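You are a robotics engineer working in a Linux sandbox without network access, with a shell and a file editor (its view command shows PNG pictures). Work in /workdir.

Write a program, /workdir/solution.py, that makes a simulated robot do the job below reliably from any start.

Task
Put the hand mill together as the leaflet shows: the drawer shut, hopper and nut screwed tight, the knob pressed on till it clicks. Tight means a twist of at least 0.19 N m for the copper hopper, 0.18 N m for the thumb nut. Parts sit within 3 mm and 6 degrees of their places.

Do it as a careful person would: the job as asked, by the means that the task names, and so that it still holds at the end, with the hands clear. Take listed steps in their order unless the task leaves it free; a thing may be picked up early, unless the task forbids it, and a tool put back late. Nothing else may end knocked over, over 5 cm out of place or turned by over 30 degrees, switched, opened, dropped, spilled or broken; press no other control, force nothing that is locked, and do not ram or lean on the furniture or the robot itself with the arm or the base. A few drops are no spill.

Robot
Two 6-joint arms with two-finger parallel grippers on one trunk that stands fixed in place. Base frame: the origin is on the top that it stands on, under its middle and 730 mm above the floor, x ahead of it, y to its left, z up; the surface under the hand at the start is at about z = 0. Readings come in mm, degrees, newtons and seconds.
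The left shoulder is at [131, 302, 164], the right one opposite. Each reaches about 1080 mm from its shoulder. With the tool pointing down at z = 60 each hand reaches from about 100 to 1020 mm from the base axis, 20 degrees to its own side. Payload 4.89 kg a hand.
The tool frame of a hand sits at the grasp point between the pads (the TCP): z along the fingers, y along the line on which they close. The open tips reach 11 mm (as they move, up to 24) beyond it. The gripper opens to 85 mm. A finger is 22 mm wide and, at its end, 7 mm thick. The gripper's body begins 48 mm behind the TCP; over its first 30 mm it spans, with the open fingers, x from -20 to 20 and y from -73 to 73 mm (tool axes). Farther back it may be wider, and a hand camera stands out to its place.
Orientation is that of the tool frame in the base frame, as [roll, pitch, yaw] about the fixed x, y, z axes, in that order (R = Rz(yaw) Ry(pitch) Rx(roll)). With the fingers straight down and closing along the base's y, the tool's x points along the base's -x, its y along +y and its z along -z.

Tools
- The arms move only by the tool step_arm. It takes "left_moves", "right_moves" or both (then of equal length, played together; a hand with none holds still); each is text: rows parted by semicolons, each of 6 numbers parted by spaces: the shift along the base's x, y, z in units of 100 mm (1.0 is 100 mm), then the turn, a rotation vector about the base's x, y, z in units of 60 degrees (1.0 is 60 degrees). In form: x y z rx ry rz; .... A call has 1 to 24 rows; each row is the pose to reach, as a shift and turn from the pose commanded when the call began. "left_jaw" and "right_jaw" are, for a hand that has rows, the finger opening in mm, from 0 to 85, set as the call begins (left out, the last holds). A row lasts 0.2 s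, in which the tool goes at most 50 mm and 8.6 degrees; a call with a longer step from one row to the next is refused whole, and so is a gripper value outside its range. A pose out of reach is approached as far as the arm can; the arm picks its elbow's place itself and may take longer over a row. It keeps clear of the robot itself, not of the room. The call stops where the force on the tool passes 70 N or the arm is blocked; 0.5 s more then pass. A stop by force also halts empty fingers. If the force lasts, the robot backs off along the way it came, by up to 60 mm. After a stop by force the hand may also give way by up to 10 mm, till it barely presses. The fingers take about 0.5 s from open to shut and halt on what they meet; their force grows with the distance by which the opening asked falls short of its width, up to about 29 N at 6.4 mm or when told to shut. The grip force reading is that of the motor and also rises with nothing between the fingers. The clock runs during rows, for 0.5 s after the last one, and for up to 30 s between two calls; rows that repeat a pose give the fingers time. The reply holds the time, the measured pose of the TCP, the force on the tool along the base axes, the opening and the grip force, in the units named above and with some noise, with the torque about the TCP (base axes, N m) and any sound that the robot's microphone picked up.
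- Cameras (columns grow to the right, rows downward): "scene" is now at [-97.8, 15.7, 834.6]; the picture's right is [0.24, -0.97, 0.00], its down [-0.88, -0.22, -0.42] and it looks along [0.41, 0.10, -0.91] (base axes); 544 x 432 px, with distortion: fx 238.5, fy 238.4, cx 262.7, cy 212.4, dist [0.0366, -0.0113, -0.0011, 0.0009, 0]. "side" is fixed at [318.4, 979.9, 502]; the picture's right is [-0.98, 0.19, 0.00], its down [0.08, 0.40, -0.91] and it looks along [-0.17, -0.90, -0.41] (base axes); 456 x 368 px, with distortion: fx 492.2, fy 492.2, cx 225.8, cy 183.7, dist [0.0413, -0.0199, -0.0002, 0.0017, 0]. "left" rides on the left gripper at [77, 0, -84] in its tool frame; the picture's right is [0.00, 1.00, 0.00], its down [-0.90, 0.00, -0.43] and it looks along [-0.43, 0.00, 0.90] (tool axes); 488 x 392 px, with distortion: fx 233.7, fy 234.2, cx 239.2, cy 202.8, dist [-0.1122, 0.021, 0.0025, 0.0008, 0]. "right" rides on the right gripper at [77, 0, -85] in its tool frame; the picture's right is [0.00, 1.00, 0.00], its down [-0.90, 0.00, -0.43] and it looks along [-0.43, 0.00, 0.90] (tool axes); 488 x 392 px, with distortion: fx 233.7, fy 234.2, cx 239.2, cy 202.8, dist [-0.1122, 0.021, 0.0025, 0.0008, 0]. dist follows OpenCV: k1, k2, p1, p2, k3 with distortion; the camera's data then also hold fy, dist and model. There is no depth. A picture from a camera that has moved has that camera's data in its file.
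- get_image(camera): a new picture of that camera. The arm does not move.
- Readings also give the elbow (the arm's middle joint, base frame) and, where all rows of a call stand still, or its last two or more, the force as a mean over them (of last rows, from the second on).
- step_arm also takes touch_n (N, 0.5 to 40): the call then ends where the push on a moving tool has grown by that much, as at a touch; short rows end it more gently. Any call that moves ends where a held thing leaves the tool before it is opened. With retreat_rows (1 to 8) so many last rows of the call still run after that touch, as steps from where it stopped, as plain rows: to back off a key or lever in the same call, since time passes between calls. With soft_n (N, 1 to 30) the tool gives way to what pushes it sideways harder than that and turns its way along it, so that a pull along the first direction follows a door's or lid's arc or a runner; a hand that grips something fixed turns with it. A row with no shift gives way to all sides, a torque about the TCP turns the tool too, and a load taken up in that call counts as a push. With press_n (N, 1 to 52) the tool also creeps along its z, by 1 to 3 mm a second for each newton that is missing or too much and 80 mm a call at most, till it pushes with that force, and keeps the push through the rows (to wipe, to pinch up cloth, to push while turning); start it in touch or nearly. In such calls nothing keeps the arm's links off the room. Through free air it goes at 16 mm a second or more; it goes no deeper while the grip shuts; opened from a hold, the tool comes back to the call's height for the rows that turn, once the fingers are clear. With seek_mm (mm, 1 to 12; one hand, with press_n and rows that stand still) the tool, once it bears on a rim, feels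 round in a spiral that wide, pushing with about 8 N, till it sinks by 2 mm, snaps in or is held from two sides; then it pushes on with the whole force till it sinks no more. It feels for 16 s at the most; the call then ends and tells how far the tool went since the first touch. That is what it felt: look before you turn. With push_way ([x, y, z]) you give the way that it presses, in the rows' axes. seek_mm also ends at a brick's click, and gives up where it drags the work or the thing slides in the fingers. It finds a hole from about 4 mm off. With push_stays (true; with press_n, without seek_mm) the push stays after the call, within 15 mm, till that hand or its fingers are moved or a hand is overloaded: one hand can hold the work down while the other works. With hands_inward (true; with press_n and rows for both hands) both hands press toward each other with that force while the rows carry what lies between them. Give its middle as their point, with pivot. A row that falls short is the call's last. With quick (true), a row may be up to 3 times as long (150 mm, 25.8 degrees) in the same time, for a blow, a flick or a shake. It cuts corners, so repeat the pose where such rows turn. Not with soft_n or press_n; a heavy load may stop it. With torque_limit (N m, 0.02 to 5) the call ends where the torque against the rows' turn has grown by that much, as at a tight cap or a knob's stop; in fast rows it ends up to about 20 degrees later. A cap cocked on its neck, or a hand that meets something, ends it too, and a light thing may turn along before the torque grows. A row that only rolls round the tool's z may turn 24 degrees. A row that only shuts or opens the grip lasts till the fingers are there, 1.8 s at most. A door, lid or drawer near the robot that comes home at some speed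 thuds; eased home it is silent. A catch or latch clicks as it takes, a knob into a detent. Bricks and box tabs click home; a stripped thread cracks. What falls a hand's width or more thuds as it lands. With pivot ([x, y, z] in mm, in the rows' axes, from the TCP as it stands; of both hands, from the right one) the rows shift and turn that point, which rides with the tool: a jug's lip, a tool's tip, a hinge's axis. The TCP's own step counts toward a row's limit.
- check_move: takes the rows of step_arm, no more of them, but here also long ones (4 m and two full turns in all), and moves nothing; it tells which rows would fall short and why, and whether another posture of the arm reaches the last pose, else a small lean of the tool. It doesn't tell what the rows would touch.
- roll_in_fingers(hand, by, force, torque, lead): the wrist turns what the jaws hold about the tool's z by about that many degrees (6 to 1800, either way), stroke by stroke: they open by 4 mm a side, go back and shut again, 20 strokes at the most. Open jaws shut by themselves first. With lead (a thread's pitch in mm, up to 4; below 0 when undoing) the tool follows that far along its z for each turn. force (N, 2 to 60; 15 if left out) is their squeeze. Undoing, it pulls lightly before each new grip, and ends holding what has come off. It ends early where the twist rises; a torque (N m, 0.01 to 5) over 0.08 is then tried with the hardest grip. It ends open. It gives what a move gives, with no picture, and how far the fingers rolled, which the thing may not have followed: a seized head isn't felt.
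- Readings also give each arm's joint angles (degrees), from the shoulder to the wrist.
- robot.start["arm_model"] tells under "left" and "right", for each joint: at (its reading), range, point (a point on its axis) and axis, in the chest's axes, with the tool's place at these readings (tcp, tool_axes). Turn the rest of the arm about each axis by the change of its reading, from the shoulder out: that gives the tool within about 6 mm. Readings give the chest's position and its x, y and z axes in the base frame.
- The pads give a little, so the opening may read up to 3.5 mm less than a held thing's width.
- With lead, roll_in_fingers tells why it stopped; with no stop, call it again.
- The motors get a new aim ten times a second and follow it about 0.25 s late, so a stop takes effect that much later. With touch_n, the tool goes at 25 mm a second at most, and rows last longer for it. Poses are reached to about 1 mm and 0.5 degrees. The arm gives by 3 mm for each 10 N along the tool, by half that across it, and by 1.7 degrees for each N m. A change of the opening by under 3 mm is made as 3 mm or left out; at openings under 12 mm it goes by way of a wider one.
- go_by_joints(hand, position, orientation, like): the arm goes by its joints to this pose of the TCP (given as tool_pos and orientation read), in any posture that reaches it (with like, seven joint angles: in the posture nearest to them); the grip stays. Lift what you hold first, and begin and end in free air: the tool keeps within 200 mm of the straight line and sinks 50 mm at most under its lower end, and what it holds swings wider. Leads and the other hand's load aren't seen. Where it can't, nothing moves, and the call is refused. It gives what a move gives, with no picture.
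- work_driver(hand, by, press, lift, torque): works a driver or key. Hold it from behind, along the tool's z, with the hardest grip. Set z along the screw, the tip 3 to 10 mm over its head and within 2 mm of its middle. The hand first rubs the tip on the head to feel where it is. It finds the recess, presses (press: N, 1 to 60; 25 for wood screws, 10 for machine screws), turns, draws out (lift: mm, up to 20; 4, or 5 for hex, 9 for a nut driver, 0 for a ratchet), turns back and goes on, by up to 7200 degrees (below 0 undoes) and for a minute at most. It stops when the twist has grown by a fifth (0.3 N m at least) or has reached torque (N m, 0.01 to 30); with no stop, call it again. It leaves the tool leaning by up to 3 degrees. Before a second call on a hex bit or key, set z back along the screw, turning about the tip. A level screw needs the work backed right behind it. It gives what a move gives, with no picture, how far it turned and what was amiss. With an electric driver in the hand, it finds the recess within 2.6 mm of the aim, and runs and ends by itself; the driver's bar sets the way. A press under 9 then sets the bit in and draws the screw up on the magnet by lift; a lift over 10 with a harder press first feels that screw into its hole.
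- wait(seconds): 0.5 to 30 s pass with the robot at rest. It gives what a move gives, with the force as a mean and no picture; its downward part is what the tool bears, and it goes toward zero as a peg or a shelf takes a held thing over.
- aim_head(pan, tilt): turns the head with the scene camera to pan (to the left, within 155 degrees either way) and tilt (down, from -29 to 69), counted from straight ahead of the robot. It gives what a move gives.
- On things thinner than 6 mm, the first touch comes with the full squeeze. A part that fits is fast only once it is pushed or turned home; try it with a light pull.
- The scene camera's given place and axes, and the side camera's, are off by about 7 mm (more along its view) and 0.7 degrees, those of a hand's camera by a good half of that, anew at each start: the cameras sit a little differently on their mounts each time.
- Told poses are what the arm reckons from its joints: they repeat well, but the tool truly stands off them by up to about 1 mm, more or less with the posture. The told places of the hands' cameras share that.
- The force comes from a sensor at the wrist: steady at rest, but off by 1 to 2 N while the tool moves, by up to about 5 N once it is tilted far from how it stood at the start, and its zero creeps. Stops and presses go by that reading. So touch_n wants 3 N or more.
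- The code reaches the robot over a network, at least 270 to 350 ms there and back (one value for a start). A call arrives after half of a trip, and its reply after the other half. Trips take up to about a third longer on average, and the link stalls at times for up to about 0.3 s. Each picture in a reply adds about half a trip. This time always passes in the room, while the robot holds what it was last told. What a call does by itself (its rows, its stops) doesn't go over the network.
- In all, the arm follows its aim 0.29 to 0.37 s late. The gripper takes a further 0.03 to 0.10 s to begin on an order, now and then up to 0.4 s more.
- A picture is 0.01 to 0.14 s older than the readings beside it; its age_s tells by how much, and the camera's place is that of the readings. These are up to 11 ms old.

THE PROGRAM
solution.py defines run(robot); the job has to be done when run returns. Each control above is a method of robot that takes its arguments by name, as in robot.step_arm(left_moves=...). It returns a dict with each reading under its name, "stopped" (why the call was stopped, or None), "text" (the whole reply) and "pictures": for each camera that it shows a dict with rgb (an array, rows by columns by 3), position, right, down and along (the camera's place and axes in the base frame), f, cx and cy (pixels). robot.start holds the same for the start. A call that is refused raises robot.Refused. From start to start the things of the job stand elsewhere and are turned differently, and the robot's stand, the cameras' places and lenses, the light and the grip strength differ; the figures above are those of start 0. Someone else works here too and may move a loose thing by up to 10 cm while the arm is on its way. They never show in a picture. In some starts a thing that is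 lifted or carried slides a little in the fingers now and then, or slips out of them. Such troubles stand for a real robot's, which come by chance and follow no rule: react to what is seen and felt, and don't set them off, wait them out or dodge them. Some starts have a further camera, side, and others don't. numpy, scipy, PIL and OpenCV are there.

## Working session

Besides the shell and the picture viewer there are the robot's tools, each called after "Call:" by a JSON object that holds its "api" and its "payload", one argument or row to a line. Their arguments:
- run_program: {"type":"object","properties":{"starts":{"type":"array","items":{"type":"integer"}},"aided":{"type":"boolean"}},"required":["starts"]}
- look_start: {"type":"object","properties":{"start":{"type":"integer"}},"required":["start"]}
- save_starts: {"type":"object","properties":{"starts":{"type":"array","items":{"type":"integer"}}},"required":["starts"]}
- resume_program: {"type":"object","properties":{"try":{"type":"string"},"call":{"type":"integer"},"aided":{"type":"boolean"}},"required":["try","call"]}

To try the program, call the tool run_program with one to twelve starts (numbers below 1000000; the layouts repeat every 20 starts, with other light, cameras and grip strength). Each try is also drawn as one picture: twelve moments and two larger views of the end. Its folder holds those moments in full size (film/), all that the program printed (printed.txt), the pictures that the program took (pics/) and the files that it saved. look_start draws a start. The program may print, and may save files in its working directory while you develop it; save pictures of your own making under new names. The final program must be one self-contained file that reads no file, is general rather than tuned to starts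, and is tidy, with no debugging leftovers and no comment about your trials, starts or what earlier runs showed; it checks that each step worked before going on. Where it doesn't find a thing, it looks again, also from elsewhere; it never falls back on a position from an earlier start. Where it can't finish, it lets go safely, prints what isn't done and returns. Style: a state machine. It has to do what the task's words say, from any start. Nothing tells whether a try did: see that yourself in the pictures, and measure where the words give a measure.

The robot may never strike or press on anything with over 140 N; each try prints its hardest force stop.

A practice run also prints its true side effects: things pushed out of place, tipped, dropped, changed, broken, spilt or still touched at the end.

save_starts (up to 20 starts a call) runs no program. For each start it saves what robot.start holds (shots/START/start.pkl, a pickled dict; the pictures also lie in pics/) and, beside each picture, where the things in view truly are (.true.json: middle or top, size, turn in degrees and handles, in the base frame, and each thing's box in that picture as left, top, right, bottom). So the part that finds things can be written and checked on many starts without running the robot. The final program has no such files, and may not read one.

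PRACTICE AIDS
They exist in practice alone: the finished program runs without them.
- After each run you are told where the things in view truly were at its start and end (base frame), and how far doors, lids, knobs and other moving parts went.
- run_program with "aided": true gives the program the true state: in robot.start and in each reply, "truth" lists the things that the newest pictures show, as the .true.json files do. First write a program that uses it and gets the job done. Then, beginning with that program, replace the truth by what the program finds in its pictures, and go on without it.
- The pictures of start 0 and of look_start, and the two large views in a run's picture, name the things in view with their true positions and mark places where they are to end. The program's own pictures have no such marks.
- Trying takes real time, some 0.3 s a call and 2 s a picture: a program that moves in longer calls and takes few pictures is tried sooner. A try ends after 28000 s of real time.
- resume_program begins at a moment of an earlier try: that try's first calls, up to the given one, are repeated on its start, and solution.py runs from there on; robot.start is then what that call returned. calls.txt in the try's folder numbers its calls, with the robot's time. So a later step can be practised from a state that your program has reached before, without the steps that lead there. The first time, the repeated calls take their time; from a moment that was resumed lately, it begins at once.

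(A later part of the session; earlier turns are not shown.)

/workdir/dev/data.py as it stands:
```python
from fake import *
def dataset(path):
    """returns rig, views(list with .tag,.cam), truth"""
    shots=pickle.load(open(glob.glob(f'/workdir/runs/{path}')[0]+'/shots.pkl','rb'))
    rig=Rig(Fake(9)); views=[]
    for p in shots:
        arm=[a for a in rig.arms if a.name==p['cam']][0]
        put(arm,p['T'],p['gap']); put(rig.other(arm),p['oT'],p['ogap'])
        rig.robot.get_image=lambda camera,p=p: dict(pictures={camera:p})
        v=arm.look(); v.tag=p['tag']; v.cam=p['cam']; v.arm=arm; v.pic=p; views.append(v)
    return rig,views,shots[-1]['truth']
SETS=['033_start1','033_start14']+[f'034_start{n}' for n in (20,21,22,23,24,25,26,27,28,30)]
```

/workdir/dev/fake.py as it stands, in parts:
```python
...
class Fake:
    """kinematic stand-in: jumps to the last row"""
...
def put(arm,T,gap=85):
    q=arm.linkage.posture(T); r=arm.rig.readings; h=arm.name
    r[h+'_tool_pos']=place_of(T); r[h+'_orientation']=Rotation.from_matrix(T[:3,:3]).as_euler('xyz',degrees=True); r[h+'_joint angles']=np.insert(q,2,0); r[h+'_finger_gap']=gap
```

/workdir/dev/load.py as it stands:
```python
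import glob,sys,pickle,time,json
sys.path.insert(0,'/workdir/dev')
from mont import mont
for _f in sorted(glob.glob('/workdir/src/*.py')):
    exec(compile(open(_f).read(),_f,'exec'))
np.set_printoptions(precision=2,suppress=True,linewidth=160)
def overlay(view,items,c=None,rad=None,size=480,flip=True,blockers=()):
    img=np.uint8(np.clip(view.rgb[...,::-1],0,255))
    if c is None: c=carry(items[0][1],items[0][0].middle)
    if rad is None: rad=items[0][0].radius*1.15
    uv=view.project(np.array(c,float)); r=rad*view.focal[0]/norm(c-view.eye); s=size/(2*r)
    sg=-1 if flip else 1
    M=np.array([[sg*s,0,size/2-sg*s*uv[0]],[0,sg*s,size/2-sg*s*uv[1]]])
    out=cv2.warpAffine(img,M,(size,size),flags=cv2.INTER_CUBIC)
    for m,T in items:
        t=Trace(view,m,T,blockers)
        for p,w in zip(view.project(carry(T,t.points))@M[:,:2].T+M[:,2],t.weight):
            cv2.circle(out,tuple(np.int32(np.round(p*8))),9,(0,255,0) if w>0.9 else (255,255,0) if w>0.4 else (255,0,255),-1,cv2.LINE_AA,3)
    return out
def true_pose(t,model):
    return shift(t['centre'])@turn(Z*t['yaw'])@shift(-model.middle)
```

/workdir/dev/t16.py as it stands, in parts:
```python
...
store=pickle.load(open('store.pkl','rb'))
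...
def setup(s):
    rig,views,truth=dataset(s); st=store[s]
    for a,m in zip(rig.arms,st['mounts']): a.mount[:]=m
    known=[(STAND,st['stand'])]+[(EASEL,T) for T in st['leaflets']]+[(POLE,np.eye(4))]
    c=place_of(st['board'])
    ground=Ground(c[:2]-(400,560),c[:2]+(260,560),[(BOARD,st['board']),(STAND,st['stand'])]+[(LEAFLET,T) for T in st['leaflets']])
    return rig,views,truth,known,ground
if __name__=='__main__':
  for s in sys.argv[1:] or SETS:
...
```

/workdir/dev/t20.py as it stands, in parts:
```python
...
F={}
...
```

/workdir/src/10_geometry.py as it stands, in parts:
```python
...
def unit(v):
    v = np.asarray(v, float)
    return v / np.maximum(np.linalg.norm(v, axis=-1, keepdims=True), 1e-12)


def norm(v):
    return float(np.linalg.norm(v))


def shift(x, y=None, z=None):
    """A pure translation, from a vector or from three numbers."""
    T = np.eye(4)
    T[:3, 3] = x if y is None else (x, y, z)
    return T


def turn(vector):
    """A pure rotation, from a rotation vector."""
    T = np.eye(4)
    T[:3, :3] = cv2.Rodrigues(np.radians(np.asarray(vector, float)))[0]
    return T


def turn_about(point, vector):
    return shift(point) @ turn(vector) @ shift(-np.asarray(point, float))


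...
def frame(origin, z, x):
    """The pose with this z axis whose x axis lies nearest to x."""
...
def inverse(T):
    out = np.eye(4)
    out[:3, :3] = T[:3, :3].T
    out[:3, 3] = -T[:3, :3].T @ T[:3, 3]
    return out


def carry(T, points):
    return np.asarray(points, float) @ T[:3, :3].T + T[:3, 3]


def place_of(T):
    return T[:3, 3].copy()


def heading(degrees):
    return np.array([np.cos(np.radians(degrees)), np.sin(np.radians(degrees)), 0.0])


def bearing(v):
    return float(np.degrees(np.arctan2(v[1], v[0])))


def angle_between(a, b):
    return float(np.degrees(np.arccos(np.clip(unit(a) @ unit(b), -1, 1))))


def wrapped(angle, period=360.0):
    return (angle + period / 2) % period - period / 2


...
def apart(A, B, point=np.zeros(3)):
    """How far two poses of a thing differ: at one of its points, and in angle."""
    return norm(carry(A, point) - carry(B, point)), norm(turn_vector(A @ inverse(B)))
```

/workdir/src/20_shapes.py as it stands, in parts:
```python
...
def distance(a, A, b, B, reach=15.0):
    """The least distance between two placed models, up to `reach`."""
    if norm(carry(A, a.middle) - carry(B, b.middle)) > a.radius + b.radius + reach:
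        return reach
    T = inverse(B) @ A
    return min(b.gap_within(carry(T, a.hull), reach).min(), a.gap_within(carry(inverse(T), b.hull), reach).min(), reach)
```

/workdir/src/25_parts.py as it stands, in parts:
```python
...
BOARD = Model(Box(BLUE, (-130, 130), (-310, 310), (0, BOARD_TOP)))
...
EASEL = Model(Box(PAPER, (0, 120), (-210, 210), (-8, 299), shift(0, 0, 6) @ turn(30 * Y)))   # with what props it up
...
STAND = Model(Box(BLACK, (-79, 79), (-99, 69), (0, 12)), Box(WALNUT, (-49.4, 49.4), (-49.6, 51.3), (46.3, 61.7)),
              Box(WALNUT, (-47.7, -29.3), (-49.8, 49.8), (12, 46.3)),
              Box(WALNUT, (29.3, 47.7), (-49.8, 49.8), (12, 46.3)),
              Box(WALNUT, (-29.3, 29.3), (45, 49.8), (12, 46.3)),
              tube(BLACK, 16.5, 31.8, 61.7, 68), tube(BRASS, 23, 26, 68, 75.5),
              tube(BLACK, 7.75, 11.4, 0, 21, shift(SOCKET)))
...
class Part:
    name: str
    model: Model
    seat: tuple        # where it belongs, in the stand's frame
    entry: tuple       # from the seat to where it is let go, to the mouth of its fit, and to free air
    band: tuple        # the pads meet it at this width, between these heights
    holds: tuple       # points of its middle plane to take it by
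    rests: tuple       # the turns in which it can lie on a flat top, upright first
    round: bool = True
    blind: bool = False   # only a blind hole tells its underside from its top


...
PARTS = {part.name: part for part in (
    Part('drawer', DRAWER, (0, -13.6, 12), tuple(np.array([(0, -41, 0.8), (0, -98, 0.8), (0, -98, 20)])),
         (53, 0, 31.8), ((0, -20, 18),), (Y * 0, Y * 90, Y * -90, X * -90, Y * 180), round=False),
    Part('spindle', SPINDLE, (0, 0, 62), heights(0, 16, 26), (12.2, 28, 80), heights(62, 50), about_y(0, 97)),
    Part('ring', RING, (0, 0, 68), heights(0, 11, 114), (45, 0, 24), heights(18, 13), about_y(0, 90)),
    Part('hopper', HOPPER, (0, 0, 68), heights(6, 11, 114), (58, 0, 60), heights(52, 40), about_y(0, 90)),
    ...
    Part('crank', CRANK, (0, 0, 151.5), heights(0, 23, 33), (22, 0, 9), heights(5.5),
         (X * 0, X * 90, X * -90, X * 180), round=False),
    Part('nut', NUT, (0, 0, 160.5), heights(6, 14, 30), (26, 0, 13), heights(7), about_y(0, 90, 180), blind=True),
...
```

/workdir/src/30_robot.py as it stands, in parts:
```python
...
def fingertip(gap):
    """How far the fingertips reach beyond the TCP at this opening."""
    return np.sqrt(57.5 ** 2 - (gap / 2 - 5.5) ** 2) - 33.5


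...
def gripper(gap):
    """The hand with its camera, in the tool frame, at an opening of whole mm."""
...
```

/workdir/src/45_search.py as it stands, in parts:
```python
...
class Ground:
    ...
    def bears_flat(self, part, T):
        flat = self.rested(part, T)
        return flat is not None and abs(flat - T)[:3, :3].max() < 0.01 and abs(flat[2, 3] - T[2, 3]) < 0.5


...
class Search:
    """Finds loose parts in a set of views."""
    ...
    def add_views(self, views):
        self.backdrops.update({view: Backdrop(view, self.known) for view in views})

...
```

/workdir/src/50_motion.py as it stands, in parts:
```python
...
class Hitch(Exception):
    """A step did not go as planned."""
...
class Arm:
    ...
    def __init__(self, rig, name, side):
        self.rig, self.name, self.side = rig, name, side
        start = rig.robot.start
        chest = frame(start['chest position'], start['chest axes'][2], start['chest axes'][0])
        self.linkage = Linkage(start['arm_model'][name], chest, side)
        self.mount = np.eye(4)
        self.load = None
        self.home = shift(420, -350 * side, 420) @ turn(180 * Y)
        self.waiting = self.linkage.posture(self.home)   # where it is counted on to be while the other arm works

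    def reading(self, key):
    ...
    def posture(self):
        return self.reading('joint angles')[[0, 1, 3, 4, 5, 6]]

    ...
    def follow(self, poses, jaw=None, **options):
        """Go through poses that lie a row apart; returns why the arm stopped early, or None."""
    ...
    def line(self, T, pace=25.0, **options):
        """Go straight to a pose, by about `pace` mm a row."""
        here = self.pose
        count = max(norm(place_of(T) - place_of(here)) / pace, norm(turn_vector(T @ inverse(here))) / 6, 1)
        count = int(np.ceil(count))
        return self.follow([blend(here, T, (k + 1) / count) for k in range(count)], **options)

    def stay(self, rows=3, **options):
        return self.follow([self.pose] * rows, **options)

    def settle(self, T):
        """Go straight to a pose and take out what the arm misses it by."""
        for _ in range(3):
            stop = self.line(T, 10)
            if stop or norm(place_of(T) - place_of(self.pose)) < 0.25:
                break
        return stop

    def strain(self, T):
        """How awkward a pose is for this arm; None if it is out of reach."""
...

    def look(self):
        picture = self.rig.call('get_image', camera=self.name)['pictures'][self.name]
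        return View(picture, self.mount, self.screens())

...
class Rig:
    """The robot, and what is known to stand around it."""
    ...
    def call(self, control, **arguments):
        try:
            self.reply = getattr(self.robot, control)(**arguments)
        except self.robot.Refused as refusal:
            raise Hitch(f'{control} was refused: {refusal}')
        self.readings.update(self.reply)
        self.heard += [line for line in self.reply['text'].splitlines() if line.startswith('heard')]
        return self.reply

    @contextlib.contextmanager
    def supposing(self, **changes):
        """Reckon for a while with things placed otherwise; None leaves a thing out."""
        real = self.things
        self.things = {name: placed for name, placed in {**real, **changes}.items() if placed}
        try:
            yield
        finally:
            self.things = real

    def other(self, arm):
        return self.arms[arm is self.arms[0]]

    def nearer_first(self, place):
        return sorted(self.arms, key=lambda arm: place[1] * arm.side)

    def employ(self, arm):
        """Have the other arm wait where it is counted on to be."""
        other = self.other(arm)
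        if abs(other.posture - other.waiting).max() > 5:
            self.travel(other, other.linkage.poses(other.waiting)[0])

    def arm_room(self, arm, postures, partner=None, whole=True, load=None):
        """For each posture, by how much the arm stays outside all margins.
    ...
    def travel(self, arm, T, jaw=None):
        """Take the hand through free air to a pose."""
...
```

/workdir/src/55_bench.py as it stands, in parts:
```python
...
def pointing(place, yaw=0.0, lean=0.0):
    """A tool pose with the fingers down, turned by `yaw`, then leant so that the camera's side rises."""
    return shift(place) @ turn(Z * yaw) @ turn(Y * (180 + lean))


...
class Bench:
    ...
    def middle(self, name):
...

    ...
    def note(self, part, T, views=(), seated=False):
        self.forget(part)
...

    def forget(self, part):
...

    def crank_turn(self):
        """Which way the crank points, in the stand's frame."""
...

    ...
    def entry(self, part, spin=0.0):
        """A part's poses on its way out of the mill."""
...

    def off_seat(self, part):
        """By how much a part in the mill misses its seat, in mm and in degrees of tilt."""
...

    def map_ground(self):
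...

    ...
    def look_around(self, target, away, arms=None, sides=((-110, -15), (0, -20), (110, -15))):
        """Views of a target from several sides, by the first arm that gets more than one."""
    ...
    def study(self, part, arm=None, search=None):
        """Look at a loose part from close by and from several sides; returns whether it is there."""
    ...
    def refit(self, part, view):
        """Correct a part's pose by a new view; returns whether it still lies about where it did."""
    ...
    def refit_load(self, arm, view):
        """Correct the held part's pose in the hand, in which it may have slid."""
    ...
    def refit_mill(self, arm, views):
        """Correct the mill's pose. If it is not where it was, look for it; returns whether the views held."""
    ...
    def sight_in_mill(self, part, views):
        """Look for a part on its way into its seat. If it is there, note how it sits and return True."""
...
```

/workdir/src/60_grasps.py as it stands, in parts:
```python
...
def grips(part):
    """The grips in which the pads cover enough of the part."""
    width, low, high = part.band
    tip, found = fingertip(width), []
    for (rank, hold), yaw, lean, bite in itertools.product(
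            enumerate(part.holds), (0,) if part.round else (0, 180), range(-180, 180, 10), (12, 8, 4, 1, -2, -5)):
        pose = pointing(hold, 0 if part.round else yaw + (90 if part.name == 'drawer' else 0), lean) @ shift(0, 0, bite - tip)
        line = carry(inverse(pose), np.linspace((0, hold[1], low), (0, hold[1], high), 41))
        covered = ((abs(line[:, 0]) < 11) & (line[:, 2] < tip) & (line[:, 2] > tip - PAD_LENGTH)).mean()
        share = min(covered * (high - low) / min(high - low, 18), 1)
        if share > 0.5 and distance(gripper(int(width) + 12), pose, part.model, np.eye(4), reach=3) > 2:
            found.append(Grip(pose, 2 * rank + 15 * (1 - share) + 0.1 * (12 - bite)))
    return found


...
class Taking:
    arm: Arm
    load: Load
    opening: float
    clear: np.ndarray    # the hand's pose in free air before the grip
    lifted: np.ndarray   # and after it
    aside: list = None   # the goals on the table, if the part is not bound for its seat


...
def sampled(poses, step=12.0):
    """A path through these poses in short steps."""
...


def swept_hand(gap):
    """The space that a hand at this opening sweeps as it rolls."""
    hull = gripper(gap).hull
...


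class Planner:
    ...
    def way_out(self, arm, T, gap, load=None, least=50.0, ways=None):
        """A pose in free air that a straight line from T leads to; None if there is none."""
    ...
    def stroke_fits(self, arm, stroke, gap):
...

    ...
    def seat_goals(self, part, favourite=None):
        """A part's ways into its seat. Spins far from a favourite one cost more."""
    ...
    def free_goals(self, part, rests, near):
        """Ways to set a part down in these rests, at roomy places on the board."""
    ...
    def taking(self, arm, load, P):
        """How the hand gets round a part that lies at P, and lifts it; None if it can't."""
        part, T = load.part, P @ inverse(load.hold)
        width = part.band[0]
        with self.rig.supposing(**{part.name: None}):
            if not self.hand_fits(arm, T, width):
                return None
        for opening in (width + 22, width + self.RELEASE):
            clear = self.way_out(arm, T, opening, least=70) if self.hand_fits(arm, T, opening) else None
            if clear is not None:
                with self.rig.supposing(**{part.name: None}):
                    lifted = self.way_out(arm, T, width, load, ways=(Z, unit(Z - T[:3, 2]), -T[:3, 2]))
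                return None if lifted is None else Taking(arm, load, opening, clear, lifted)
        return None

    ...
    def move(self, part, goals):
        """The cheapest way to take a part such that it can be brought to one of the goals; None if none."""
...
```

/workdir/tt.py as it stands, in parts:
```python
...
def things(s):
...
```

```bash
cd /workdir; python3 - <<'EOF'
s=open('src/25_parts.py').read()
s=s.replace('''    round: bool = True
    blind: bool = False   # only a blind hole tells its underside from its top
''','''    yaws: tuple = (0,)   # the hand's turns in which it is gripped; a round part needs but one
    blind: bool = False  # only a blind hole tells its underside from its top

    @property
    def round(self):
        return len(self.yaws) == 1
''')
s=s.replace("Y * 180), round=False)","Y * 180), yaws=(90, 270))").replace("X * 180), round=False)","X * 180), yaws=(0, 180))")
open('src/25_parts.py','w').write(s)
s=open('src/60_grasps.py').read()
s=s.replace("(0,) if part.round else (0, 180), range","part.yaws, range").replace("pointing(hold, 0 if part.round else yaw + (90 if part.name == 'drawer' else 0), lean)","pointing(hold, yaw, lean)")
s+='''
    def next_move(self, part, favourite=None):
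        """Take a part for its seat if that can be done; else first set it, or what is in its way, aside."""
        bench = self.bench
        path = sampled(bench.entry(part), 25)
        loose = [other for other in PARTS.values()
                 if other is not part and other.name in self.rig.things and other.name not in bench.seated]
        to_path, to_part = ({other: min(distance(part.model, T, *self.rig.things[other.name], reach=80) for T in poses)
                             for other in loose} for poses in (path, [bench.pose(part.name)]))
        in_path = [other for other in loose if to_path[other] < 4]
        taking = None if in_path else self.move(part, self.seat_goals(part, favourite))
        if taking:
            return taking
        beside = sorted((other for other in loose if to_path[other] < 30 or to_part[other] < 70), key=to_part.get)
        lying = tuple(sign * rest for rest in part.rests[1:2] for sign in (1, -1))
        for thing, rests in ([(other, other.rests[:1]) for other in in_path] + [(part, part.rests[:1]), (part, lying)]
                             + [(other, other.rests[:1]) for other in beside]):
            goals = self.free_goals(thing, rests, bench.middle(thing.name))
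            taking = self.move(thing, goals)
            if taking:
                taking.aside = goals
                return taking
        return None

    # ---- Work with empty hands; strokes are planned on the mill as it stands ----

    def upright_over(self, place, gap, yaws=range(0, 360, 15), arms=None):
        """A stance with the fingers straight down and their tips at a place."""
        return self.stance([(0, [pointing(place + Z * fingertip(gap), yaw)], yaw) for yaw in yaws], gap, arms)

    def fork(self, direction, radius, lean, side):
        """The hand's pose with its fingers on both sides of the crank's arm, leaning outward."""
        out = heading(direction)
        pose = frame(out * radius + Z * 151, -out * np.sin(np.radians(lean)) - Z * np.cos(np.radians(lean)), out * side)
        return self.bench.pose('stand') @ pose @ shift(0, 0, 7 - fingertip(14))

    def holding(self, direction):
        """Stances to hold the crank still with one hand while the other rolls the nut; None if there are none."""
        nut, rig = PARTS['nut'], self.rig
        place, gap = place_of(self.bench.entry(nut)[0]) + 2.5 * Z, nut.band[0] + 10
        sweep = {'sweep': (swept_hand(gap), pointing(place + Z * (fingertip(gap) - 3)))}
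        for lean, holder in itertools.product((60, 68, 54), rig.nearer_first(place + 200 * self.outward(direction))):
            pose, roller = self.fork(direction, 58, lean, -1), rig.other(holder)
            with rig.supposing(crank=None):
                hold = self.stance([(0, [pose], lean)], 34, [holder])
            if hold and distance(gripper(18), pose, *sweep['sweep']) > 9:
                with holder.stationed(pose), rig.supposing(holder=(gripper(18), pose), nut=None):
                    roll = self.upright_over(place, gap, arms=[roller])
                if roll:
                    return hold, roll
        return None

    def outward(self, direction):
        return self.bench.pose('stand')[:3, :3] @ heading(direction)

    def direction_to_hold(self):
        """A direction of the crank, in the stand's frame, in which it can be held even if it is a little off."""
        yaw = bearing(self.bench.pose('stand')[:3, 0])
        for slack, wanted in itertools.product((8, 0), (60, -60, 75, -75, 45, -45, 90, -90, 30, -30, 110, -110, 0)):
            if all(self.holding(wanted - yaw + off) for off in {-slack, slack}):
                return wanted - yaw
        return None
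'''
open('src/60_grasps.py','w').write(s)
s=open('src/50_motion.py').read()
s=s.replace('''    def look(self):''','''    @contextlib.contextmanager
    def stationed(self, T):
        """Count on this arm for a while to wait at a pose."""
        usual, self.waiting = self.waiting, self.linkage.posture(T)
        try:
            yield
        finally:
            self.waiting = usual

    def look(self):''')
s=s.replace('''        self.home = shift(420, -350 * side, 420) @ turn(180 * Y)
        self.waiting = self.linkage.posture(self.home)   # where it is counted on to be while the other arm works
''','''        self.home = shift(420, -350 * side, 420) @ turn(180 * Y)
        self.waiting = self.linkage.posture(self.home)   # where it is counted on to be while the other arm works
''')
open('src/50_motion.py','w').write(s)
EOF
cat > src/70_hands.py <<'EOF'
# ======================================================================================
# Handling: taking, setting in, pushing, screwing and pressing.
# ======================================================================================

class Hands:
    ARRIVED = 3.0   # a part that stops short by less is in
    HOPS = [0 * Z] + [0.8 * heading(a) for a in range(0, 360, 90)] + [1.5 * heading(a) for a in range(45, 405, 60)]

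    def __init__(self, bench, planner):
        self.bench, self.rig, self.planner = bench, bench.rig, planner

    # ---- Small moves ----

    def go(self, arm, T, jaw=None):
        self.rig.employ(arm)
        self.rig.travel(arm, T, jaw)

    def enter(self, arm, T):
        """Go straight to a pose among things, stopping at any touch."""
        stop = arm.line(T, pace=6, touch_n=6) or arm.settle(T)
        if stop:
            raise Hitch(f'the {arm.name} hand met something: {stop}')

    def feel(self, arm, T, way, beyond=2.0, force=4):
        """Go slowly along a way to a pose and a little beyond; returns how far short of it the hand stopped."""
        arm.line(shift(way * beyond) @ T, pace=1.5, touch_n=force)
        return float((place_of(T) - place_of(arm.pose)) @ way)

    def withdraw(self, arm):
        """Bring a hand from among things into free air, and straight up if no better way is known."""
        if self.rig.arm_room(arm, arm.posture)[0] < -2:
            clear = self.planner.way_out(arm, arm.pose, arm.gap, arm.load)
            if clear is None:
                arm.line(shift(0, 0, 70) @ arm.pose @ shift(0, 0, -30 * (not arm.load)), pace=6, touch_n=15)
            else:
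                arm.line(clear, pace=12)

    def let_go(self, arm, seated=False):
        part, T = arm.load.part, arm.pose @ arm.load.hold
        arm.load = None
        self.bench.note(part, T, seated=seated)
        self.planner.near = {part.name}
        arm.stay(2, jaw=part.band[0] + Planner.RELEASE)
        self.withdraw(arm)

    # ---- Taking and setting down ----

    def take(self, taking):
        """Grip and lift a part; returns False, with the hand still clear, if it is not where it was thought."""
        arm, load, bench = taking.arm, taking.load, self.bench
        part, T = load.part, taking.pose
        self.go(arm, taking.clear, taking.opening)
        before = bench.pose(part.name)
        if part.name not in bench.seated and not bench.refit(part, arm.look()):
            return False
        change = without_spin(part, bench.pose(part.name), before) @ inverse(before)
        if apart(change @ T, T)[0] > 4 or apart(change @ T, T)[1] > 8:
            return False
        self.enter(arm, change @ T)
        arm.stay(2, jaw=0)
        if not -4 < arm.gap - part.band[0] < 2.5:
            arm.stay(2, jaw=taking.opening)
            raise Hitch(f'the fingers did not close on the {part.name}')
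        bench.forget(part)
        arm.load = load
        stop = arm.line(change @ taking.lifted, pace=10)
        if stop:
            raise Hitch(f'the {part.name} could not be lifted: {stop}')
        return True

    def bring(self, arm, goals):
        """Carry the load over the cheapest of the goals that `goals()` gives, true to a last look; returns it."""
        bench, load = self.bench, arm.load
        for _ in range(4):
            placing = self.planner.placing(arm, load, goals())
            if placing is None:
                break
            goal, clear = placing
            self.go(arm, clear)
            before = goal.path[-1] @ inverse(load.hold)
            self.enter(arm, before)
            view = arm.look()
            bench.refit_load(arm, view)
            if goal.spin is not None:
                if not bench.refit_mill(arm, [view]):
                    continue
                if load.part.name == 'knob' and not bench.sight_in_mill(PARTS['crank'], [view]):
                    raise Hitch('the crank is not to be seen')
                goal.path = bench.entry(load.part, goal.spin)
            moved, turned = apart(goal.path[-1] @ inverse(load.hold), before)
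            if moved < 4 and turned < 5:
                return goal
            self.withdraw(arm)
        raise Hitch(f'there is no way to set the {load.part.name} down')

    def set_aside(self, arm, goals):
        down, above, _ = (T @ inverse(arm.load.hold) for T in self.bring(arm, lambda: goals).path)
        self.enter(arm, above)
        self.feel(arm, down, -Z)
        self.let_go(arm)

    def set_in(self, arm, favourite=None):
        """Bring the load into its seat, feeling for the fit, and let go of it there."""
        part = arm.load.part
        goal = self.bring(arm, lambda: self.planner.seat_goals(part, favourite))
        seat, mouth, above = (T @ inverse(arm.load.hold) for T in goal.path)
        way = unit(place_of(seat) - place_of(mouth))
        arm.settle(above)
        try:
            self.enter(arm, mouth)
            for hop in self.HOPS:
                aim = shift(hop) @ seat
                short = (place_of(aim) - place_of(arm.pose)) @ way
                arm.settle(shift(-way * short) @ aim)
                if self.sink(arm, aim, way):
                    return self.let_go(arm, seated=True)
                arm.line(shift(-way * 4) @ arm.pose, pace=4)
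            raise Hitch(f'the {part.name} does not go in')
        except Hitch:
            if arm.load:
                arm.line(mouth, pace=4) or arm.line(above, pace=8)
            raise

    def sink(self, arm, aim, way):
        """Feel the load down to its seat, coaxing it wherever it catches; returns whether it got there."""
        name, caught = arm.load.part.name, np.inf
        while (short := self.feel(arm, aim, way)) > self.ARRIVED:
            if short > caught - 2 or name == 'knob':
                return False
            caught = short
            if name == 'crank' and short < 13:
                return self.twist(arm, aim)
            arm.stay(3, press_n=10, seek_mm=3, push_way=list(way))
            across = place_of(arm.pose) - place_of(aim)
            aim = shift(across - way * (across @ way)) @ aim
        return True

    def twist(self, arm, aim):
        """Turn the crank on the spindle's square under a light push till it drops, then turn it back."""
        axis, top = place_of(aim @ arm.load.hold), arm.pose[2, 3]

        def turned(angles):
            return [turn_about(axis, Z * a) @ shift(0, 0, arm.pose[2, 3] - aim[2, 3]) @ aim for a in angles]

        for sense in sorted((1, -1), key=lambda sense: arm.strain(turned([45 * sense])[0]) or 99):
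            with self.rig.supposing(crank=None):
                free = [self.planner.stroke_fits(arm, turned(np.arange(0, end, 10) * sense), 22) for end in (55, 105)]
            angle = 0
            while free[0] and abs(angle) < (100 if free[1] else 50) and top - arm.pose[2, 3] < 2.5:
                arm.follow(turned(angle + sense * np.arange(2.5, 11, 2.5)), press_n=5, push_way=[0, 0, -1])
                angle += 10 * sense
            dropped = top - arm.pose[2, 3] >= 2.5
            if dropped:
                dropped = self.feel(arm, turn_about(axis, Z * angle) @ aim, -Z) < self.ARRIVED
            arm.line(shift(0, 0, 0.5 if dropped else 2) @ arm.pose)
            arm.follow(turned(np.linspace(angle, 0, abs(angle) // 5 + 2)))
            if dropped or free[1]:
                return dropped
        return False

    # ---- Work on the mill with empty hands ----

    def begin(self, plan, gap, *parts):
        """Go to the stance that `plan()` gives and look at the mill and some parts; returns it, planned anew."""
        stance = plan(None)
        for _ in range(3):
            if stance is None:
                break
            arm, first = stance.arm, stance.stroke[0]
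            self.go(arm, stance.clear, gap)
            view = arm.look()
            if self.bench.refit_mill(arm, [view]):
                for part in parts:
                    if not self.bench.sight_in_mill(part, [view]):
                        raise Hitch(f'the {part.name} is not to be seen in the mill')
            stance = plan(stance) or plan(None)
            if stance and stance.arm is arm and max(apart(stance.stroke[0], first)) < 6:
                return stance
        raise Hitch('no hand gets to the mill for this step')

    def push_drawer(self, force):
        """Push the drawer home by its knob with closed fingers."""
        bench, drawer = self.bench, PARTS['drawer']

        def plan(earlier):
            stand, out = bench.pose('stand'), bench.off_seat(drawer)[0]
            contact = place_of(bench.seat(drawer)) + stand[:3, :3] @ (0, drawer.model.low[1] - 11, 15)
            strokes = [(lean / 8, [shift(stand[:3, 1] * -back) @ pointing(contact, bearing(stand[:3, 1]) + yaw, lean * side)
                                   @ shift(0, 0, -fingertip(0)) for back in (out + 10, out / 2, 2)], (yaw, lean))
                       for yaw, side in ((0, 1), (180, -1)) for lean in (0, 15, 30)]
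            with self.rig.supposing(drawer=None):
                return self.planner.stance(*same_as(earlier, strokes, 0))

        stance = self.begin(plan, 0, drawer)
        arm, way = stance.arm, bench.pose('stand')[:3, 1]
        self.enter(arm, stance.stroke[0])
        arm.line(shift(-way * 4) @ stance.stroke[-1], pace=4, touch_n=force)
        self.feel(arm, stance.stroke[-1], way, beyond=8, force=force)
        arm.line(shift(-way * 8) @ arm.pose, pace=8)
        bench.note(drawer, bench.seat(drawer), seated=True)
        self.withdraw(arm)

    def roll(self, arm, part, lead, torque, by):
        """Screw a part down between the fingers; returns whether the twist rose to the torque."""
        for _ in range(2):
            text = self.rig.call('roll_in_fingers', hand=arm.name, by=by, lead=lead, torque=torque)['text']
            if 'rose to the torque' in text:
                return True
        return False

    def over(self, part, bite, arms=None):
        """A plan for fingers on both sides of a part in the mill, with their tips this far under its top."""
        def plan(earlier):
            place = place_of(self.bench.seat(part)) + Z * (self.bench.off_seat(part)[0] + part.model.high[2] - bite)
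            yaws = [earlier.choice] if earlier else range(0, 360, 15)
            with self.rig.supposing(**{part.name: None}):
                return self.planner.upright_over(place, part.band[0] + 10, yaws, [earlier.arm] if earlier else arms)
        return plan

    def screw(self, part, bite, lead, torque, arms=None):
        """Screw a part tight; returns whether the twist rose. One that jams high up is backed off again."""
        bench = self.bench
        stance = self.begin(self.over(part, bite, arms), part.band[0] + Planner.RELEASE, part)
        arm, high = stance.arm, bench.off_seat(part)[0]
        self.enter(arm, stance.stroke[0])
        tight = self.roll(arm, part, lead, torque, by=1200 if lead < 2 else 750)
        sunk = min(stance.stroke[0][2, 3] - arm.pose[2, 3], high)
        bench.note(part, shift(0, 0, high - sunk) @ bench.seat(part), seated=True)
        arm.stay(2, jaw=part.band[0] + Planner.RELEASE)
        self.withdraw(arm)
        return tight

    def tighten_nut(self, torque):
        """One hand forks the crank, so that the spindle can't turn, while the other screws the nut."""
        bench, planner, crank = self.bench, self.planner, PARTS['crank']

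        def plan(earlier):
            stances = planner.holding(bench.crank_turn())
            return stances and stances[0]

        hold = self.begin(plan, 34, crank)
        holder = hold.arm
        self.enter(holder, hold.stroke[0])
        holder.stay(2, jaw=18)
        try:
            with holder.stationed(holder.pose):
                self.rig.things['holder'] = gripper(18), holder.pose
                return self.screw(PARTS['nut'], 14, 1, torque, [self.rig.other(holder)])
        finally:
            del self.rig.things['holder']
            self.withdraw(self.rig.other(holder))
            self.rig.travel(self.rig.other(holder), self.rig.other(holder).home)
            holder.stay(2, jaw=34)
            holder.line(hold.clear, pace=12)

    def turn_crank(self, direction):
        """Fork the crank from above and lead it round toward a direction, by a quarter turn at most."""
        bench, planner, crank = self.bench, self.planner, PARTS['crank']

        def plan(earlier):
            now = bench.crank_turn()
            by = np.clip(wrapped(direction - now), -95, 95)
            angles = now + np.linspace(0, by + np.sign(by), int(abs(by) / 4) + 2)
            strokes = [(lean / 5, [planner.fork(angle, 48, lean, side) for angle in angles], (lean, side))
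                       for lean in (0, 15) for side in (1, -1)]
            with self.rig.supposing(crank=None):
                return planner.stance(*same_as(earlier, strokes, 32))

        stance = self.begin(plan, 32, crank)
        arm, stand = stance.arm, bench.pose('stand')
        self.enter(arm, stance.stroke[0])
        arm.stay(2, jaw=16)
        stop = arm.follow(stance.stroke[1:], touch_n=12) or arm.settle(stance.stroke[-1])
        turned = wrapped(bearing(place_of(inverse(stand) @ arm.pose)) - bench.crank_turn())
        for name in ('crank', 'knob'):
            if name in bench.seated:
                bench.note(PARTS[name], turn_about(place_of(stand), Z * turned) @ bench.pose(name), seated=True)
        arm.stay(2, jaw=32)
        self.withdraw(arm)
        if stop:
            raise Hitch(f'the crank does not turn: {stop}')

    def press_knob(self):
        """Press on the knob with closed fingers, harder and harder; returns whether it clicked."""
        bench, knob = self.bench, PARTS['knob']

        def plan(earlier):
            top = place_of(bench.seat(knob)) + Z * (knob.model.high[2] + bench.off_seat(knob)[0] + 4)
            yaws = [earlier.choice] if earlier else range(0, 360, 15)
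            return self.planner.upright_over(top, 0, yaws, earlier and [earlier.arm])

        stance = self.begin(plan, 0, PARTS['crank'], knob)
        arm, top = stance.arm, stance.stroke[0]
        self.enter(arm, top)
        sounds = len(self.rig.heard)
        if self.feel(arm, shift(0, 0, -4) @ top, -Z, beyond=6) > -5:
            for force in (12, 20, 28, 36, 44, 52):
                if not self.clicked(sounds):
                    arm.stay(8, press_n=force)
        arm.line(shift(0, 0, 15) @ arm.pose, pace=3)
        self.withdraw(arm)
        return self.clicked(sounds)

    def clicked(self, since):
        return any('snap' in sound or 'click' in sound for sound in self.rig.heard[since:])


def same_as(earlier, strokes, gap):
    """The arguments of a search for a stance that keeps to an earlier one's arm and choice, if there is one."""
    if earlier is None:
        return strokes, gap, None
    return [stroke for stroke in strokes if stroke[2] == earlier.choice], gap, [earlier.arm]


def without_spin(part, T, like):
    """A round part's pose, turned about its axis to agree with another."""
    return frame(place_of(T), T[:3, 2], like[:3, 0]) if part.round else T
EOF
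cat > src/80_job.py <<'EOF'
# ======================================================================================
# The job, as a state machine. Each state does one step, checks it and names the next state.
# ======================================================================================

class State(enum.Enum):
    SURVEY = 'find everything'
    CHOOSE = 'choose the next step'
    FIND = 'find the {}'
    TAKE = 'take the {}'
    SET = 'set the {} down'
    CHECK = 'put the {} in'
    SHUT = 'shut the {}'
    SCREW = 'screw the {} tight'
    TIGHTEN = 'screw the {} tight on the held crank'
    AIM = 'turn the {} to its place'
    PRESS = 'press the {} on till it clicks'
    INSPECT = 'look the mill over'
    RECOVER = 'get clear after a hitch'
    LEAVE = 'take the hands away'
    END = 'end'


class Job:
    TORQUES = {'hopper': 0.26, 'nut': 0.25}   # N m, well over what counts as tight
    AFTER = {'drawer': [(State.SHUT, 'drawer')], 'hopper': [(State.SCREW, 'hopper')],
             'nut': [(State.TIGHTEN, 'nut'), (State.AIM, 'crank')], 'knob': [(State.PRESS, 'knob')]}
    PATIENCE = 14   # tries for one step

    def __init__(self, robot):
        self.rig = Rig(robot)
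        self.bench = Bench(self.rig)
        self.planner = Planner(self.bench)
        self.hands = Hands(self.bench, self.planner)
        self.steps = [(State.SURVEY, None)] + [step for name in PARTS for step in self.steps_of(name)]
        self.steps.append((State.INSPECT, None))
        self.tries = 0
        self.taking = None
        self.sounds = 0   # how many sounds had been heard when the present part was set down

    def steps_of(self, name):
        return [(State.CHECK, name)] + self.AFTER.get(name, [])

    @property
    def part(self):
        return PARTS.get(self.steps[0][1])

    def run(self, state=State.CHOOSE):
        while state is not State.END:
            try:
                state = getattr(self, state.name.lower())()
            except Hitch as hitch:
                print(f'Hitch: {hitch}')
                state = {State.RECOVER: State.CHOOSE, State.LEAVE: State.END}.get(state, State.RECOVER)
        for state, name in self.steps:
            print('Not done: ' + state.value.format(name))

    def done(self):
        state, name = self.steps.pop(0)
        print('Done: ' + state.value.format(name))
        self.tries = 0
        return State.CHOOSE

    # ---- States ----

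    def choose(self):
        self.tries += 1
        if not self.steps or self.tries > self.PATIENCE:
            return State.LEAVE
        if any(arm.load for arm in self.rig.arms):
            return State.RECOVER
        if self.part is None or self.part.name in self.bench.seated:
            return self.steps[0][0]
        return State.TAKE if all(name in self.rig.things for name in PARTS) else State.FIND

    def survey(self):
        self.bench.survey()
        return self.done()

    def find(self):
        """Parts that were last near the mill are looked for in it first."""
        bench, lost = self.bench, [part for part in PARTS.values() if part.name not in self.rig.things]
        for part in lost:
            if norm(bench.last_seen[part] - place_of(bench.seat(part))) < 130 and part is self.part:
                if self.see_in_mill(part, 2):
                    return State.CHOOSE
        bench.find(lost)
        return State.CHOOSE

    def take(self):
        bench = self.bench
        self.taking = self.planner.next_move(self.part, self.favourite_spin())
        if self.taking is None:
            bench.study(self.part)
            raise Hitch(f'no hand can take the {self.part.name}')
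        arm, part = self.taking.arm, self.taking.load.part
        T = bench.pose(part.name)
        plain = T[2, 2] > 0.99 and not part.blind and bench.ground.bears_flat(part, T)
        if not plain and part.name not in bench.seated and (part, arm) not in bench.studied:
            bench.study(part, arm)
            return State.CHOOSE
        return State.SET if self.hands.take(self.taking) else State.CHOOSE

    def set(self):
        self.sounds = len(self.rig.heard)
        if self.taking.aside:
            self.hands.set_aside(self.taking.arm, self.taking.aside)
            return State.CHOOSE
        self.hands.set_in(self.taking.arm, self.favourite_spin())
        return State.CHECK

    def check(self):
        part = self.part
        if not self.see_in_mill(part):
            raise Hitch(f'the {part.name} is not in the mill')
        off, tilt = self.bench.off_seat(part)
        if off > norm(part.entry[0]) + (12 if part.name == 'drawer' else 3.5) or tilt > (12 if part.name == 'crank' else 5):
            print(f'The {part.name} sits {off:.0f} mm off its seat and is set in anew.')
            return State.TAKE if self.tries < self.PATIENCE else State.LEAVE
        return self.done() if self.steps[0][0] is State.CHECK else State.CHOOSE

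    def shut(self):
        self.hands.push_drawer(force=min(4 + 4 * self.tries, 30))
        return self.done() if self.sits_home(self.part) else State.CHOOSE

    def screw(self):
        tight = self.hands.screw(self.part, 16, 2, self.TORQUES['hopper'])
        return self.done() if self.sits_home(self.part) and tight else State.CHOOSE

    def tighten(self):
        if not self.planner.holding(self.bench.crank_turn()):
            direction = self.planner.direction_to_hold()
            if direction is None:
                raise Hitch('no hand can hold the crank')
            self.hands.turn_crank(direction)
            return State.CHOOSE
        tight = self.hands.tighten_nut(self.TORQUES['nut'])
        return self.done() if self.sits_home(self.part) and tight else State.CHOOSE

    def aim(self):
        if not self.see_in_mill(self.part):
            raise Hitch('the crank is not in the mill')
        if abs(self.bench.crank_turn()) < 1.5:
            return self.done()
        self.hands.turn_crank(0)
        return State.CHOOSE

    def press(self):
        clicked = self.hands.clicked(self.sounds) or self.hands.press_knob()
        return self.done() if self.sits_home(self.part) and clicked else State.CHOOSE

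    def inspect(self):
        """Look at the mill from all sides; steps whose result has not held are done again."""
        bench, again = self.bench, []
        arm = self.rig.nearer_first(bench.middle('stand'))[0]
        front = bearing(bench.pose('stand')[:3, 1])
        views = bench.look_around(bench.middle('stand') + 50 * Z, 260, sides=[(front + yaw, -25) for yaw in (0, 90, 200)])
        bench.refit_mill(arm, views)
        for name in ('drawer', 'hopper', 'lid', 'crank', 'nut', 'knob', 'brush'):
            if not bench.sight_in_mill(PARTS[name], views) or bench.off_seat(PARTS[name])[0] > 3:
                print(f'The {name} does not sit as it should.')
                again += self.steps_of(name) if name in ('drawer', 'knob', 'brush') else []
        if abs(bench.crank_turn()) > 3.5:
            again.append((State.AIM, 'crank'))
        self.steps[1:1] = again
        return self.done()

    def recover(self):
        """Put down what is held, bring both hands into free air, and doubt where the present part is."""
        for arm in self.rig.arms:
            self.hands.withdraw(arm)
            if arm.load:
                part = arm.load.part
                self.hands.set_aside(arm, self.planner.free_goals(part, part.rests[:2], place_of(arm.pose)))
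        for part in PARTS.values():
            if self.taking and part is self.taking.load.part and part.name not in self.rig.things:
                self.bench.last_seen[part] = place_of(self.taking.arm.pose)
        if self.part and self.steps[0][0] is State.CHECK:
            self.bench.forget(self.part)
        return State.CHOOSE

    def leave(self):
        for arm in self.rig.arms:
            if arm.load:
                self.hands.feel(arm, shift(0, 0, -arm.pose[2, 3]) @ arm.pose, -Z)
                self.hands.let_go(arm)
            self.hands.withdraw(arm)
        for arm in self.rig.arms:
            self.rig.travel(arm, arm.home)
        return State.END

    # ---- Helpers ----

    def favourite_spin(self):
        """The crank is set on such that it can be held while the nut is screwed."""
        return self.planner.direction_to_hold() if self.part.name == 'crank' else None

    def see_in_mill(self, part, looks=2):
        """Note how a part sits in the mill: from where the hand is, else from round about. Else forget it."""
        bench = self.bench
        place = carry(bench.pose(part.name) if part.name in bench.seated else bench.seat(part), part.model.middle)
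        arm = min(self.rig.arms, key=lambda arm: norm(place_of(arm.pose) - place))
        views = [arm.look()] if norm(place_of(arm.pose) - place) < 220 else []
        for _ in range(looks):
            if views and bench.refit_mill(arm, views) and bench.sight_in_mill(part, views):
                return True
            views = bench.look_around(place, 220, [arm, self.rig.other(arm)])
        bench.forget(part)
        return False

    def sits_home(self, part):
        return self.see_in_mill(part) and self.bench.off_seat(part)[0] < 2.0


def run(robot):
    Job(robot).run()
EOF
python3 - <<'EOF'
s=open('/workdir/src/60_grasps.py').read()
s=s.replace('''    opening: float
    clear: np.ndarray    # the hand's pose in free air before the grip
    lifted: np.ndarray   # and after it
''','''    opening: float
    clear: np.ndarray    # the hand's poses: in free air before the grip,
    pose: np.ndarray     # at the grip,
    lifted: np.ndarray   # and in free air after it
''').replace("Taking(arm, load, opening, clear, lifted)","Taking(arm, load, opening, clear, T, lifted)")
open('/workdir/src/60_grasps.py','w').write(s)
EOF
cat dev/const9.py | cut -c1-200; python3 - <<'EOF'
import json,glob
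d=json.load(open(glob.glob('/workdir/shots/1/pics/*scene.true.json')[0]))
print(str(d)[:900])
EOF
```

```text
ARM_MODEL={'left': {'at': [-3.56, 0.38, 0.0, 101.51, 101.91, 90.01, -3.58], 'range': [[-170.0, 170.0], [-95.0, 112.0], [0.0, 0.0], [2.0, 164.0], [-66.0, 273.0], [-170.0, 170.0], [-175.0, 175.0]], 'poi
TRUTH0=[{'name': 'hand mill stand', 'centre': [300.0, 50.0, 50.0], 'size': [160.0, 170.0, 76.0], 'yaw': -90.0, 'tilt': 0, 'foot_top_z': [12.0, 88.0], 'box': [-15, -7, 98, 37]}, {'name': 'spice drawer'
{'time_s': 0.0, 'things': [{'name': 'hand mill stand', 'centre': [350.0, -50.0, 50.0], 'size': [160.0, 170.0, 76.0], 'yaw': -90.0, 'tilt': 0, 'foot_top_z': [12.0, 88.0], 'box': [250, 202, 289, 240]}, {'name': 'spice drawer', 'centre': [302.0, 100.0, 30.0], 'size': [62.0, 116.0, 35.0], 'yaw': -90.0, 'tilt': 0, 'foot_top_z': [12.0, 47.0], 'box': [226, 218, 242, 245]}, {'name': 'cone spindle', 'centre': [357.0, 346.0, 10.0], 'size': [32.0, 32.0, 110.0], 'yaw': 172.0, 'tilt': 97, 'foot_top_z': [-19.0, 38.0], 'box': [168, 221, 193, 227]}, {'name': 'grinding ring', 'centre': [424.0, 240.0, 24.0], 'size': [45.0, 45.0, 24.0], 'yaw': 11.0, 'tilt': 0, 'foot_top_z': [12.0, 36.0], 'box': [199, 203, 211, 215]}, {'name': 'hopper lid', 'centre': [477.0, -227.0, 21.0], 'size': [58.0, 58.0, 18.0], 'yaw': 20.0, 'tilt': 0, 'foot_top_z': [12.0, 30.0], 'box': [298, 190, 311, 202]}, {'name': 'setting collar',
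```

```bash
cd /workdir/dev; cat > t22.py <<'EOF'
# store fitted scenes for planner dry runs
from t16 import *
out={}
for s in sys.argv[2:]:
    rig,views,truth,known,ground=setup(s); st=store[s]
    S=Search(ground,known+[(BOARD,st['board'])]); S.add_views(views); F=S.find(list(PARTS.values()))
    out[s[4:]]=dict(board=st['board'],stand=st['stand'],leaflets=st['leaflets'],**{p.name:f.pose for p,f in F.items()})
pickle.dump(out,open(sys.argv[1],'wb'))
EOF
export OMP_NUM_THREADS=1 OPENBLAS_NUM_THREADS=1
python3 t22.py scenes1.pkl 033_start1 033_start14 034_start20 034_start21 034_start22 034_start23 & python3 t22.py scenes2.pkl 034_start24 034_start25 034_start26 034_start27 034_start28 034_start30; wait
cat > dry.py <<'EOF'
from fake import *
SC={}
for f in sorted(glob.glob('/workdir/dev/scenes*.pkl')): SC.update(pickle.load(open(f,'rb')))
def scene(s):
    job=Job(Fake(9)); rig,b=job.rig,job.bench; d=SC[s]
    for a in rig.arms: put(a,a.home)
    rig.things.update(board=(BOARD,d['board']),stand=(STAND,d['stand']))
    for k,T in enumerate(d['leaflets']): rig.things[f'leaflet {k}']=(EASEL,T)
    x,y,_=place_of(d['board']); rig.bounds[:,1],rig.bounds[1,0]=(y-640,y+690),x+365
    b.map_ground()
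    for n,p in PARTS.items(): b.note(p,d[n])
    return job
def lean(T): return round(angle_between(T[:3,2],-Z)*(1 if T[2,0]>0 else -1))
def dry(s):
    job=scene(s); rig,b,pl,h=job.rig,job.bench,job.planner,job.hands; row=[]
    def begin(plan,gap,*parts):
        st=plan(None); row.append('[%s]'%(st and st.arm.name[0])); raise Hitch('x')
    h.begin=begin
    def attempt(f,*a):
        try: f(*a)
        except Hitch: pass
    for n,p in PARTS.items():
        t0=time.time(); fav=pl.direction_to_hold() if n=='crank' else None
        if n=='crank': row.append('dir %s'%(fav and round(wrapped(fav+bearing(b.pose('stand')[:3,0])))))
        for k in range(5):
            tk=pl.next_move(p,fav)
            if tk is None: row.append(n+' FAILED'); b.note(p,b.seat(p),seated=True); break
            q=tk.load.part; b.forget(q)
            goal,clear=pl.placing(tk.arm,tk.load,tk.aside or pl.seat_goals(q,fav))
            b.note(q,goal.path[0] if tk.aside else b.seat(q,goal.spin),seated=not tk.aside)
            row.append('%s%s %s %d>%d'%(q.name[:3],'(aside)' if tk.aside else '',tk.arm.name[0],lean(tk.pose),lean(goal.path[0]@inverse(tk.load.hold))))
            if not tk.aside: break
        if n=='drawer': b.note(p,b.entry(p)[0],seated=True); attempt(h.push_drawer,8); b.note(p,b.seat(p),seated=True)
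        if n=='hopper': attempt(h.screw,p,16,2,.26)
        if n=='nut':
            attempt(h.tighten_nut,.25); attempt(h.turn_crank,0); b.note(PARTS['crank'],b.seat(PARTS['crank']),seated=True)
        if n=='knob': attempt(h.press_knob)
        if time.time()-t0>6: row[-1]+=' t%.0f'%(time.time()-t0)
    print(s,'|'.join(row),flush=True)
if __name__=='__main__':
    t0=time.time(); print({n:len(grips(p)) for n,p in PARTS.items()},'t%.0f'%(time.time()-t0))
    for s in sys.argv[1:] or SC: dry(s)
EOF
timeout 400 python3 dry.py start21 start25
```

```text
{'drawer': 288, 'spindle': 282, 'ring': 304, 'hopper': 328, 'lid': 139, 'collar': 144, 'crank': 246, 'nut': 144, 'knob': 144, 'brush': 361} t2Traceback (most recent call last):
Traceback (most recent call last):
  File "/workdir/dev/t22.py", line 5, in <module>
    rig,views,truth,known,ground=setup(s); st=store[s]
                                 ~~~~~^^^
  File "/workdir/dev/t16.py", line 6, in setup
    rig,views,truth=dataset(s); st=store[s]
                    ~~~~~~~^^^
  File "/workdir/dev/data.py", line 10, in dataset
    v=arm.look(); v.tag=p['tag']; v.cam=p['cam']; v.arm=arm; v.pic=p; views.append(v)
  File "/workdir/src/50_motion.py", line 105, in look
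    picture = self.rig.call('get_image', camera=self.name)['pictures'][self.name]
              ~~~~~~~~~~~~~^^^^^^^^^^^^^^^^^^^^^^^^^^^^^^^
  File "/workdir/src/50_motion.py", line 138, in call
    self.heard += [line for line in self.reply['text'].splitlines() if line.startswith('heard')]
                                    ~~~~~~~~~~^^^^^^^^
KeyError: 'text'
  File "/workdir/dev/t22.py", line 5, in <module>
    rig,views,truth,known,ground=setup(s); st=store[s]
                                 ~~~~~^^^
  File "/workdir/dev/t16.py", line 6, in setup
    rig,views,truth=dataset(s); st=store[s]
                    ~~~~~~~^^^
  File "/workdir/dev/data.py", line 10, in dataset
    v=arm.look(); v.tag=p['tag']; v.cam=p['cam']; v.arm=arm; v.pic=p; views.append(v)
  File "/workdir/src/50_motion.py", line 105, in look
    picture = self.rig.call('get_image', camera=self.name)['pictures'][self.name]
              ~~~~~~~~~~~~~^^^^^^^^^^^^^^^^^^^^^^^^^^^^^^^
  File "/workdir/src/50_motion.py", line 138, in call
    self.heard += [line for line in self.reply['text'].splitlines() if line.startswith('heard')]
                                    ~~~~~~~~~~^^^^^^^^
KeyError: 'text'
Traceback (most recent call last):
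  File "/workdir/dev/dry.py", line 42, in <module>
    for s in sys.argv[1:] or SC: dry(s)
                                 ~~~^^^
  File "/workdir/dev/dry.py", line 15, in dry
    job=scene(s); rig,b,pl,h=job.rig,job.bench,job.planner,job.hands; row=[]
  File "/workdir/dev/dry.py", line 5, in scene
    job=Job(Fake(9)); rig,b=job.rig,job.bench; d=SC[s]
                                                 ~~^^^
KeyError: 'start21'
```

```bash
cd /workdir/dev; sed -i "s/dict(pictures={camera:p})/dict(pictures={camera:p},text='')/" data.py
export OMP_NUM_THREADS=1 OPENBLAS_NUM_THREADS=1
python3 t22.py scenes1.pkl 033_start1 033_start14 034_start20 034_start21 034_start22 034_start23 & python3 t22.py scenes2.pkl 034_start24 034_start25 034_start26 034_start27 034_start28 034_start30; wait
timeout 300 python3 dry.py start21 & timeout 300 python3 dry.py start25; wait
```

```text
{'drawer': 288, 'spindle': 282, 'ring': 304, 'hopper': 328, 'lid': 139, 'collar': 144, 'crank': 246, 'nut': 144, 'knob': 144, 'brush': 361} t2
start21 dra l 0>0|[r]|spi l -37>60|rin l 30>30 t7|hop l 0>0|[r]|lid r 0>0|col r 54>10|dir 60|cra r 0>0|nut r 0>0|[l]|[r]|kno(aside) r 23>1|kno r -21>60|[r]|bru r 60>60 t16
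{'drawer': 288, 'spindle': 282, 'ring': 304, 'hopper': 328, 'lid': 139, 'collar': 144, 'crank': 246, 'nut': 144, 'knob': 144, 'brush': 361} t2
start25 dra l 0>0|[r]|spi(aside) l 8>3|spi r -37>60|rin l 30>30 t8|hop l 0>0|[r]|lid r 0>0|col r 0>0|dir 60|cra r 0>0|nut(aside) l -40>50|nut l -30>60|[l]|[r]|kno r 0>0|[r]|bru(aside) r 20>20|bru(aside) r -10>-10|bru(aside) r 0>0|bru(aside) r 0>0|bru(aside) r 0>0 t76
```

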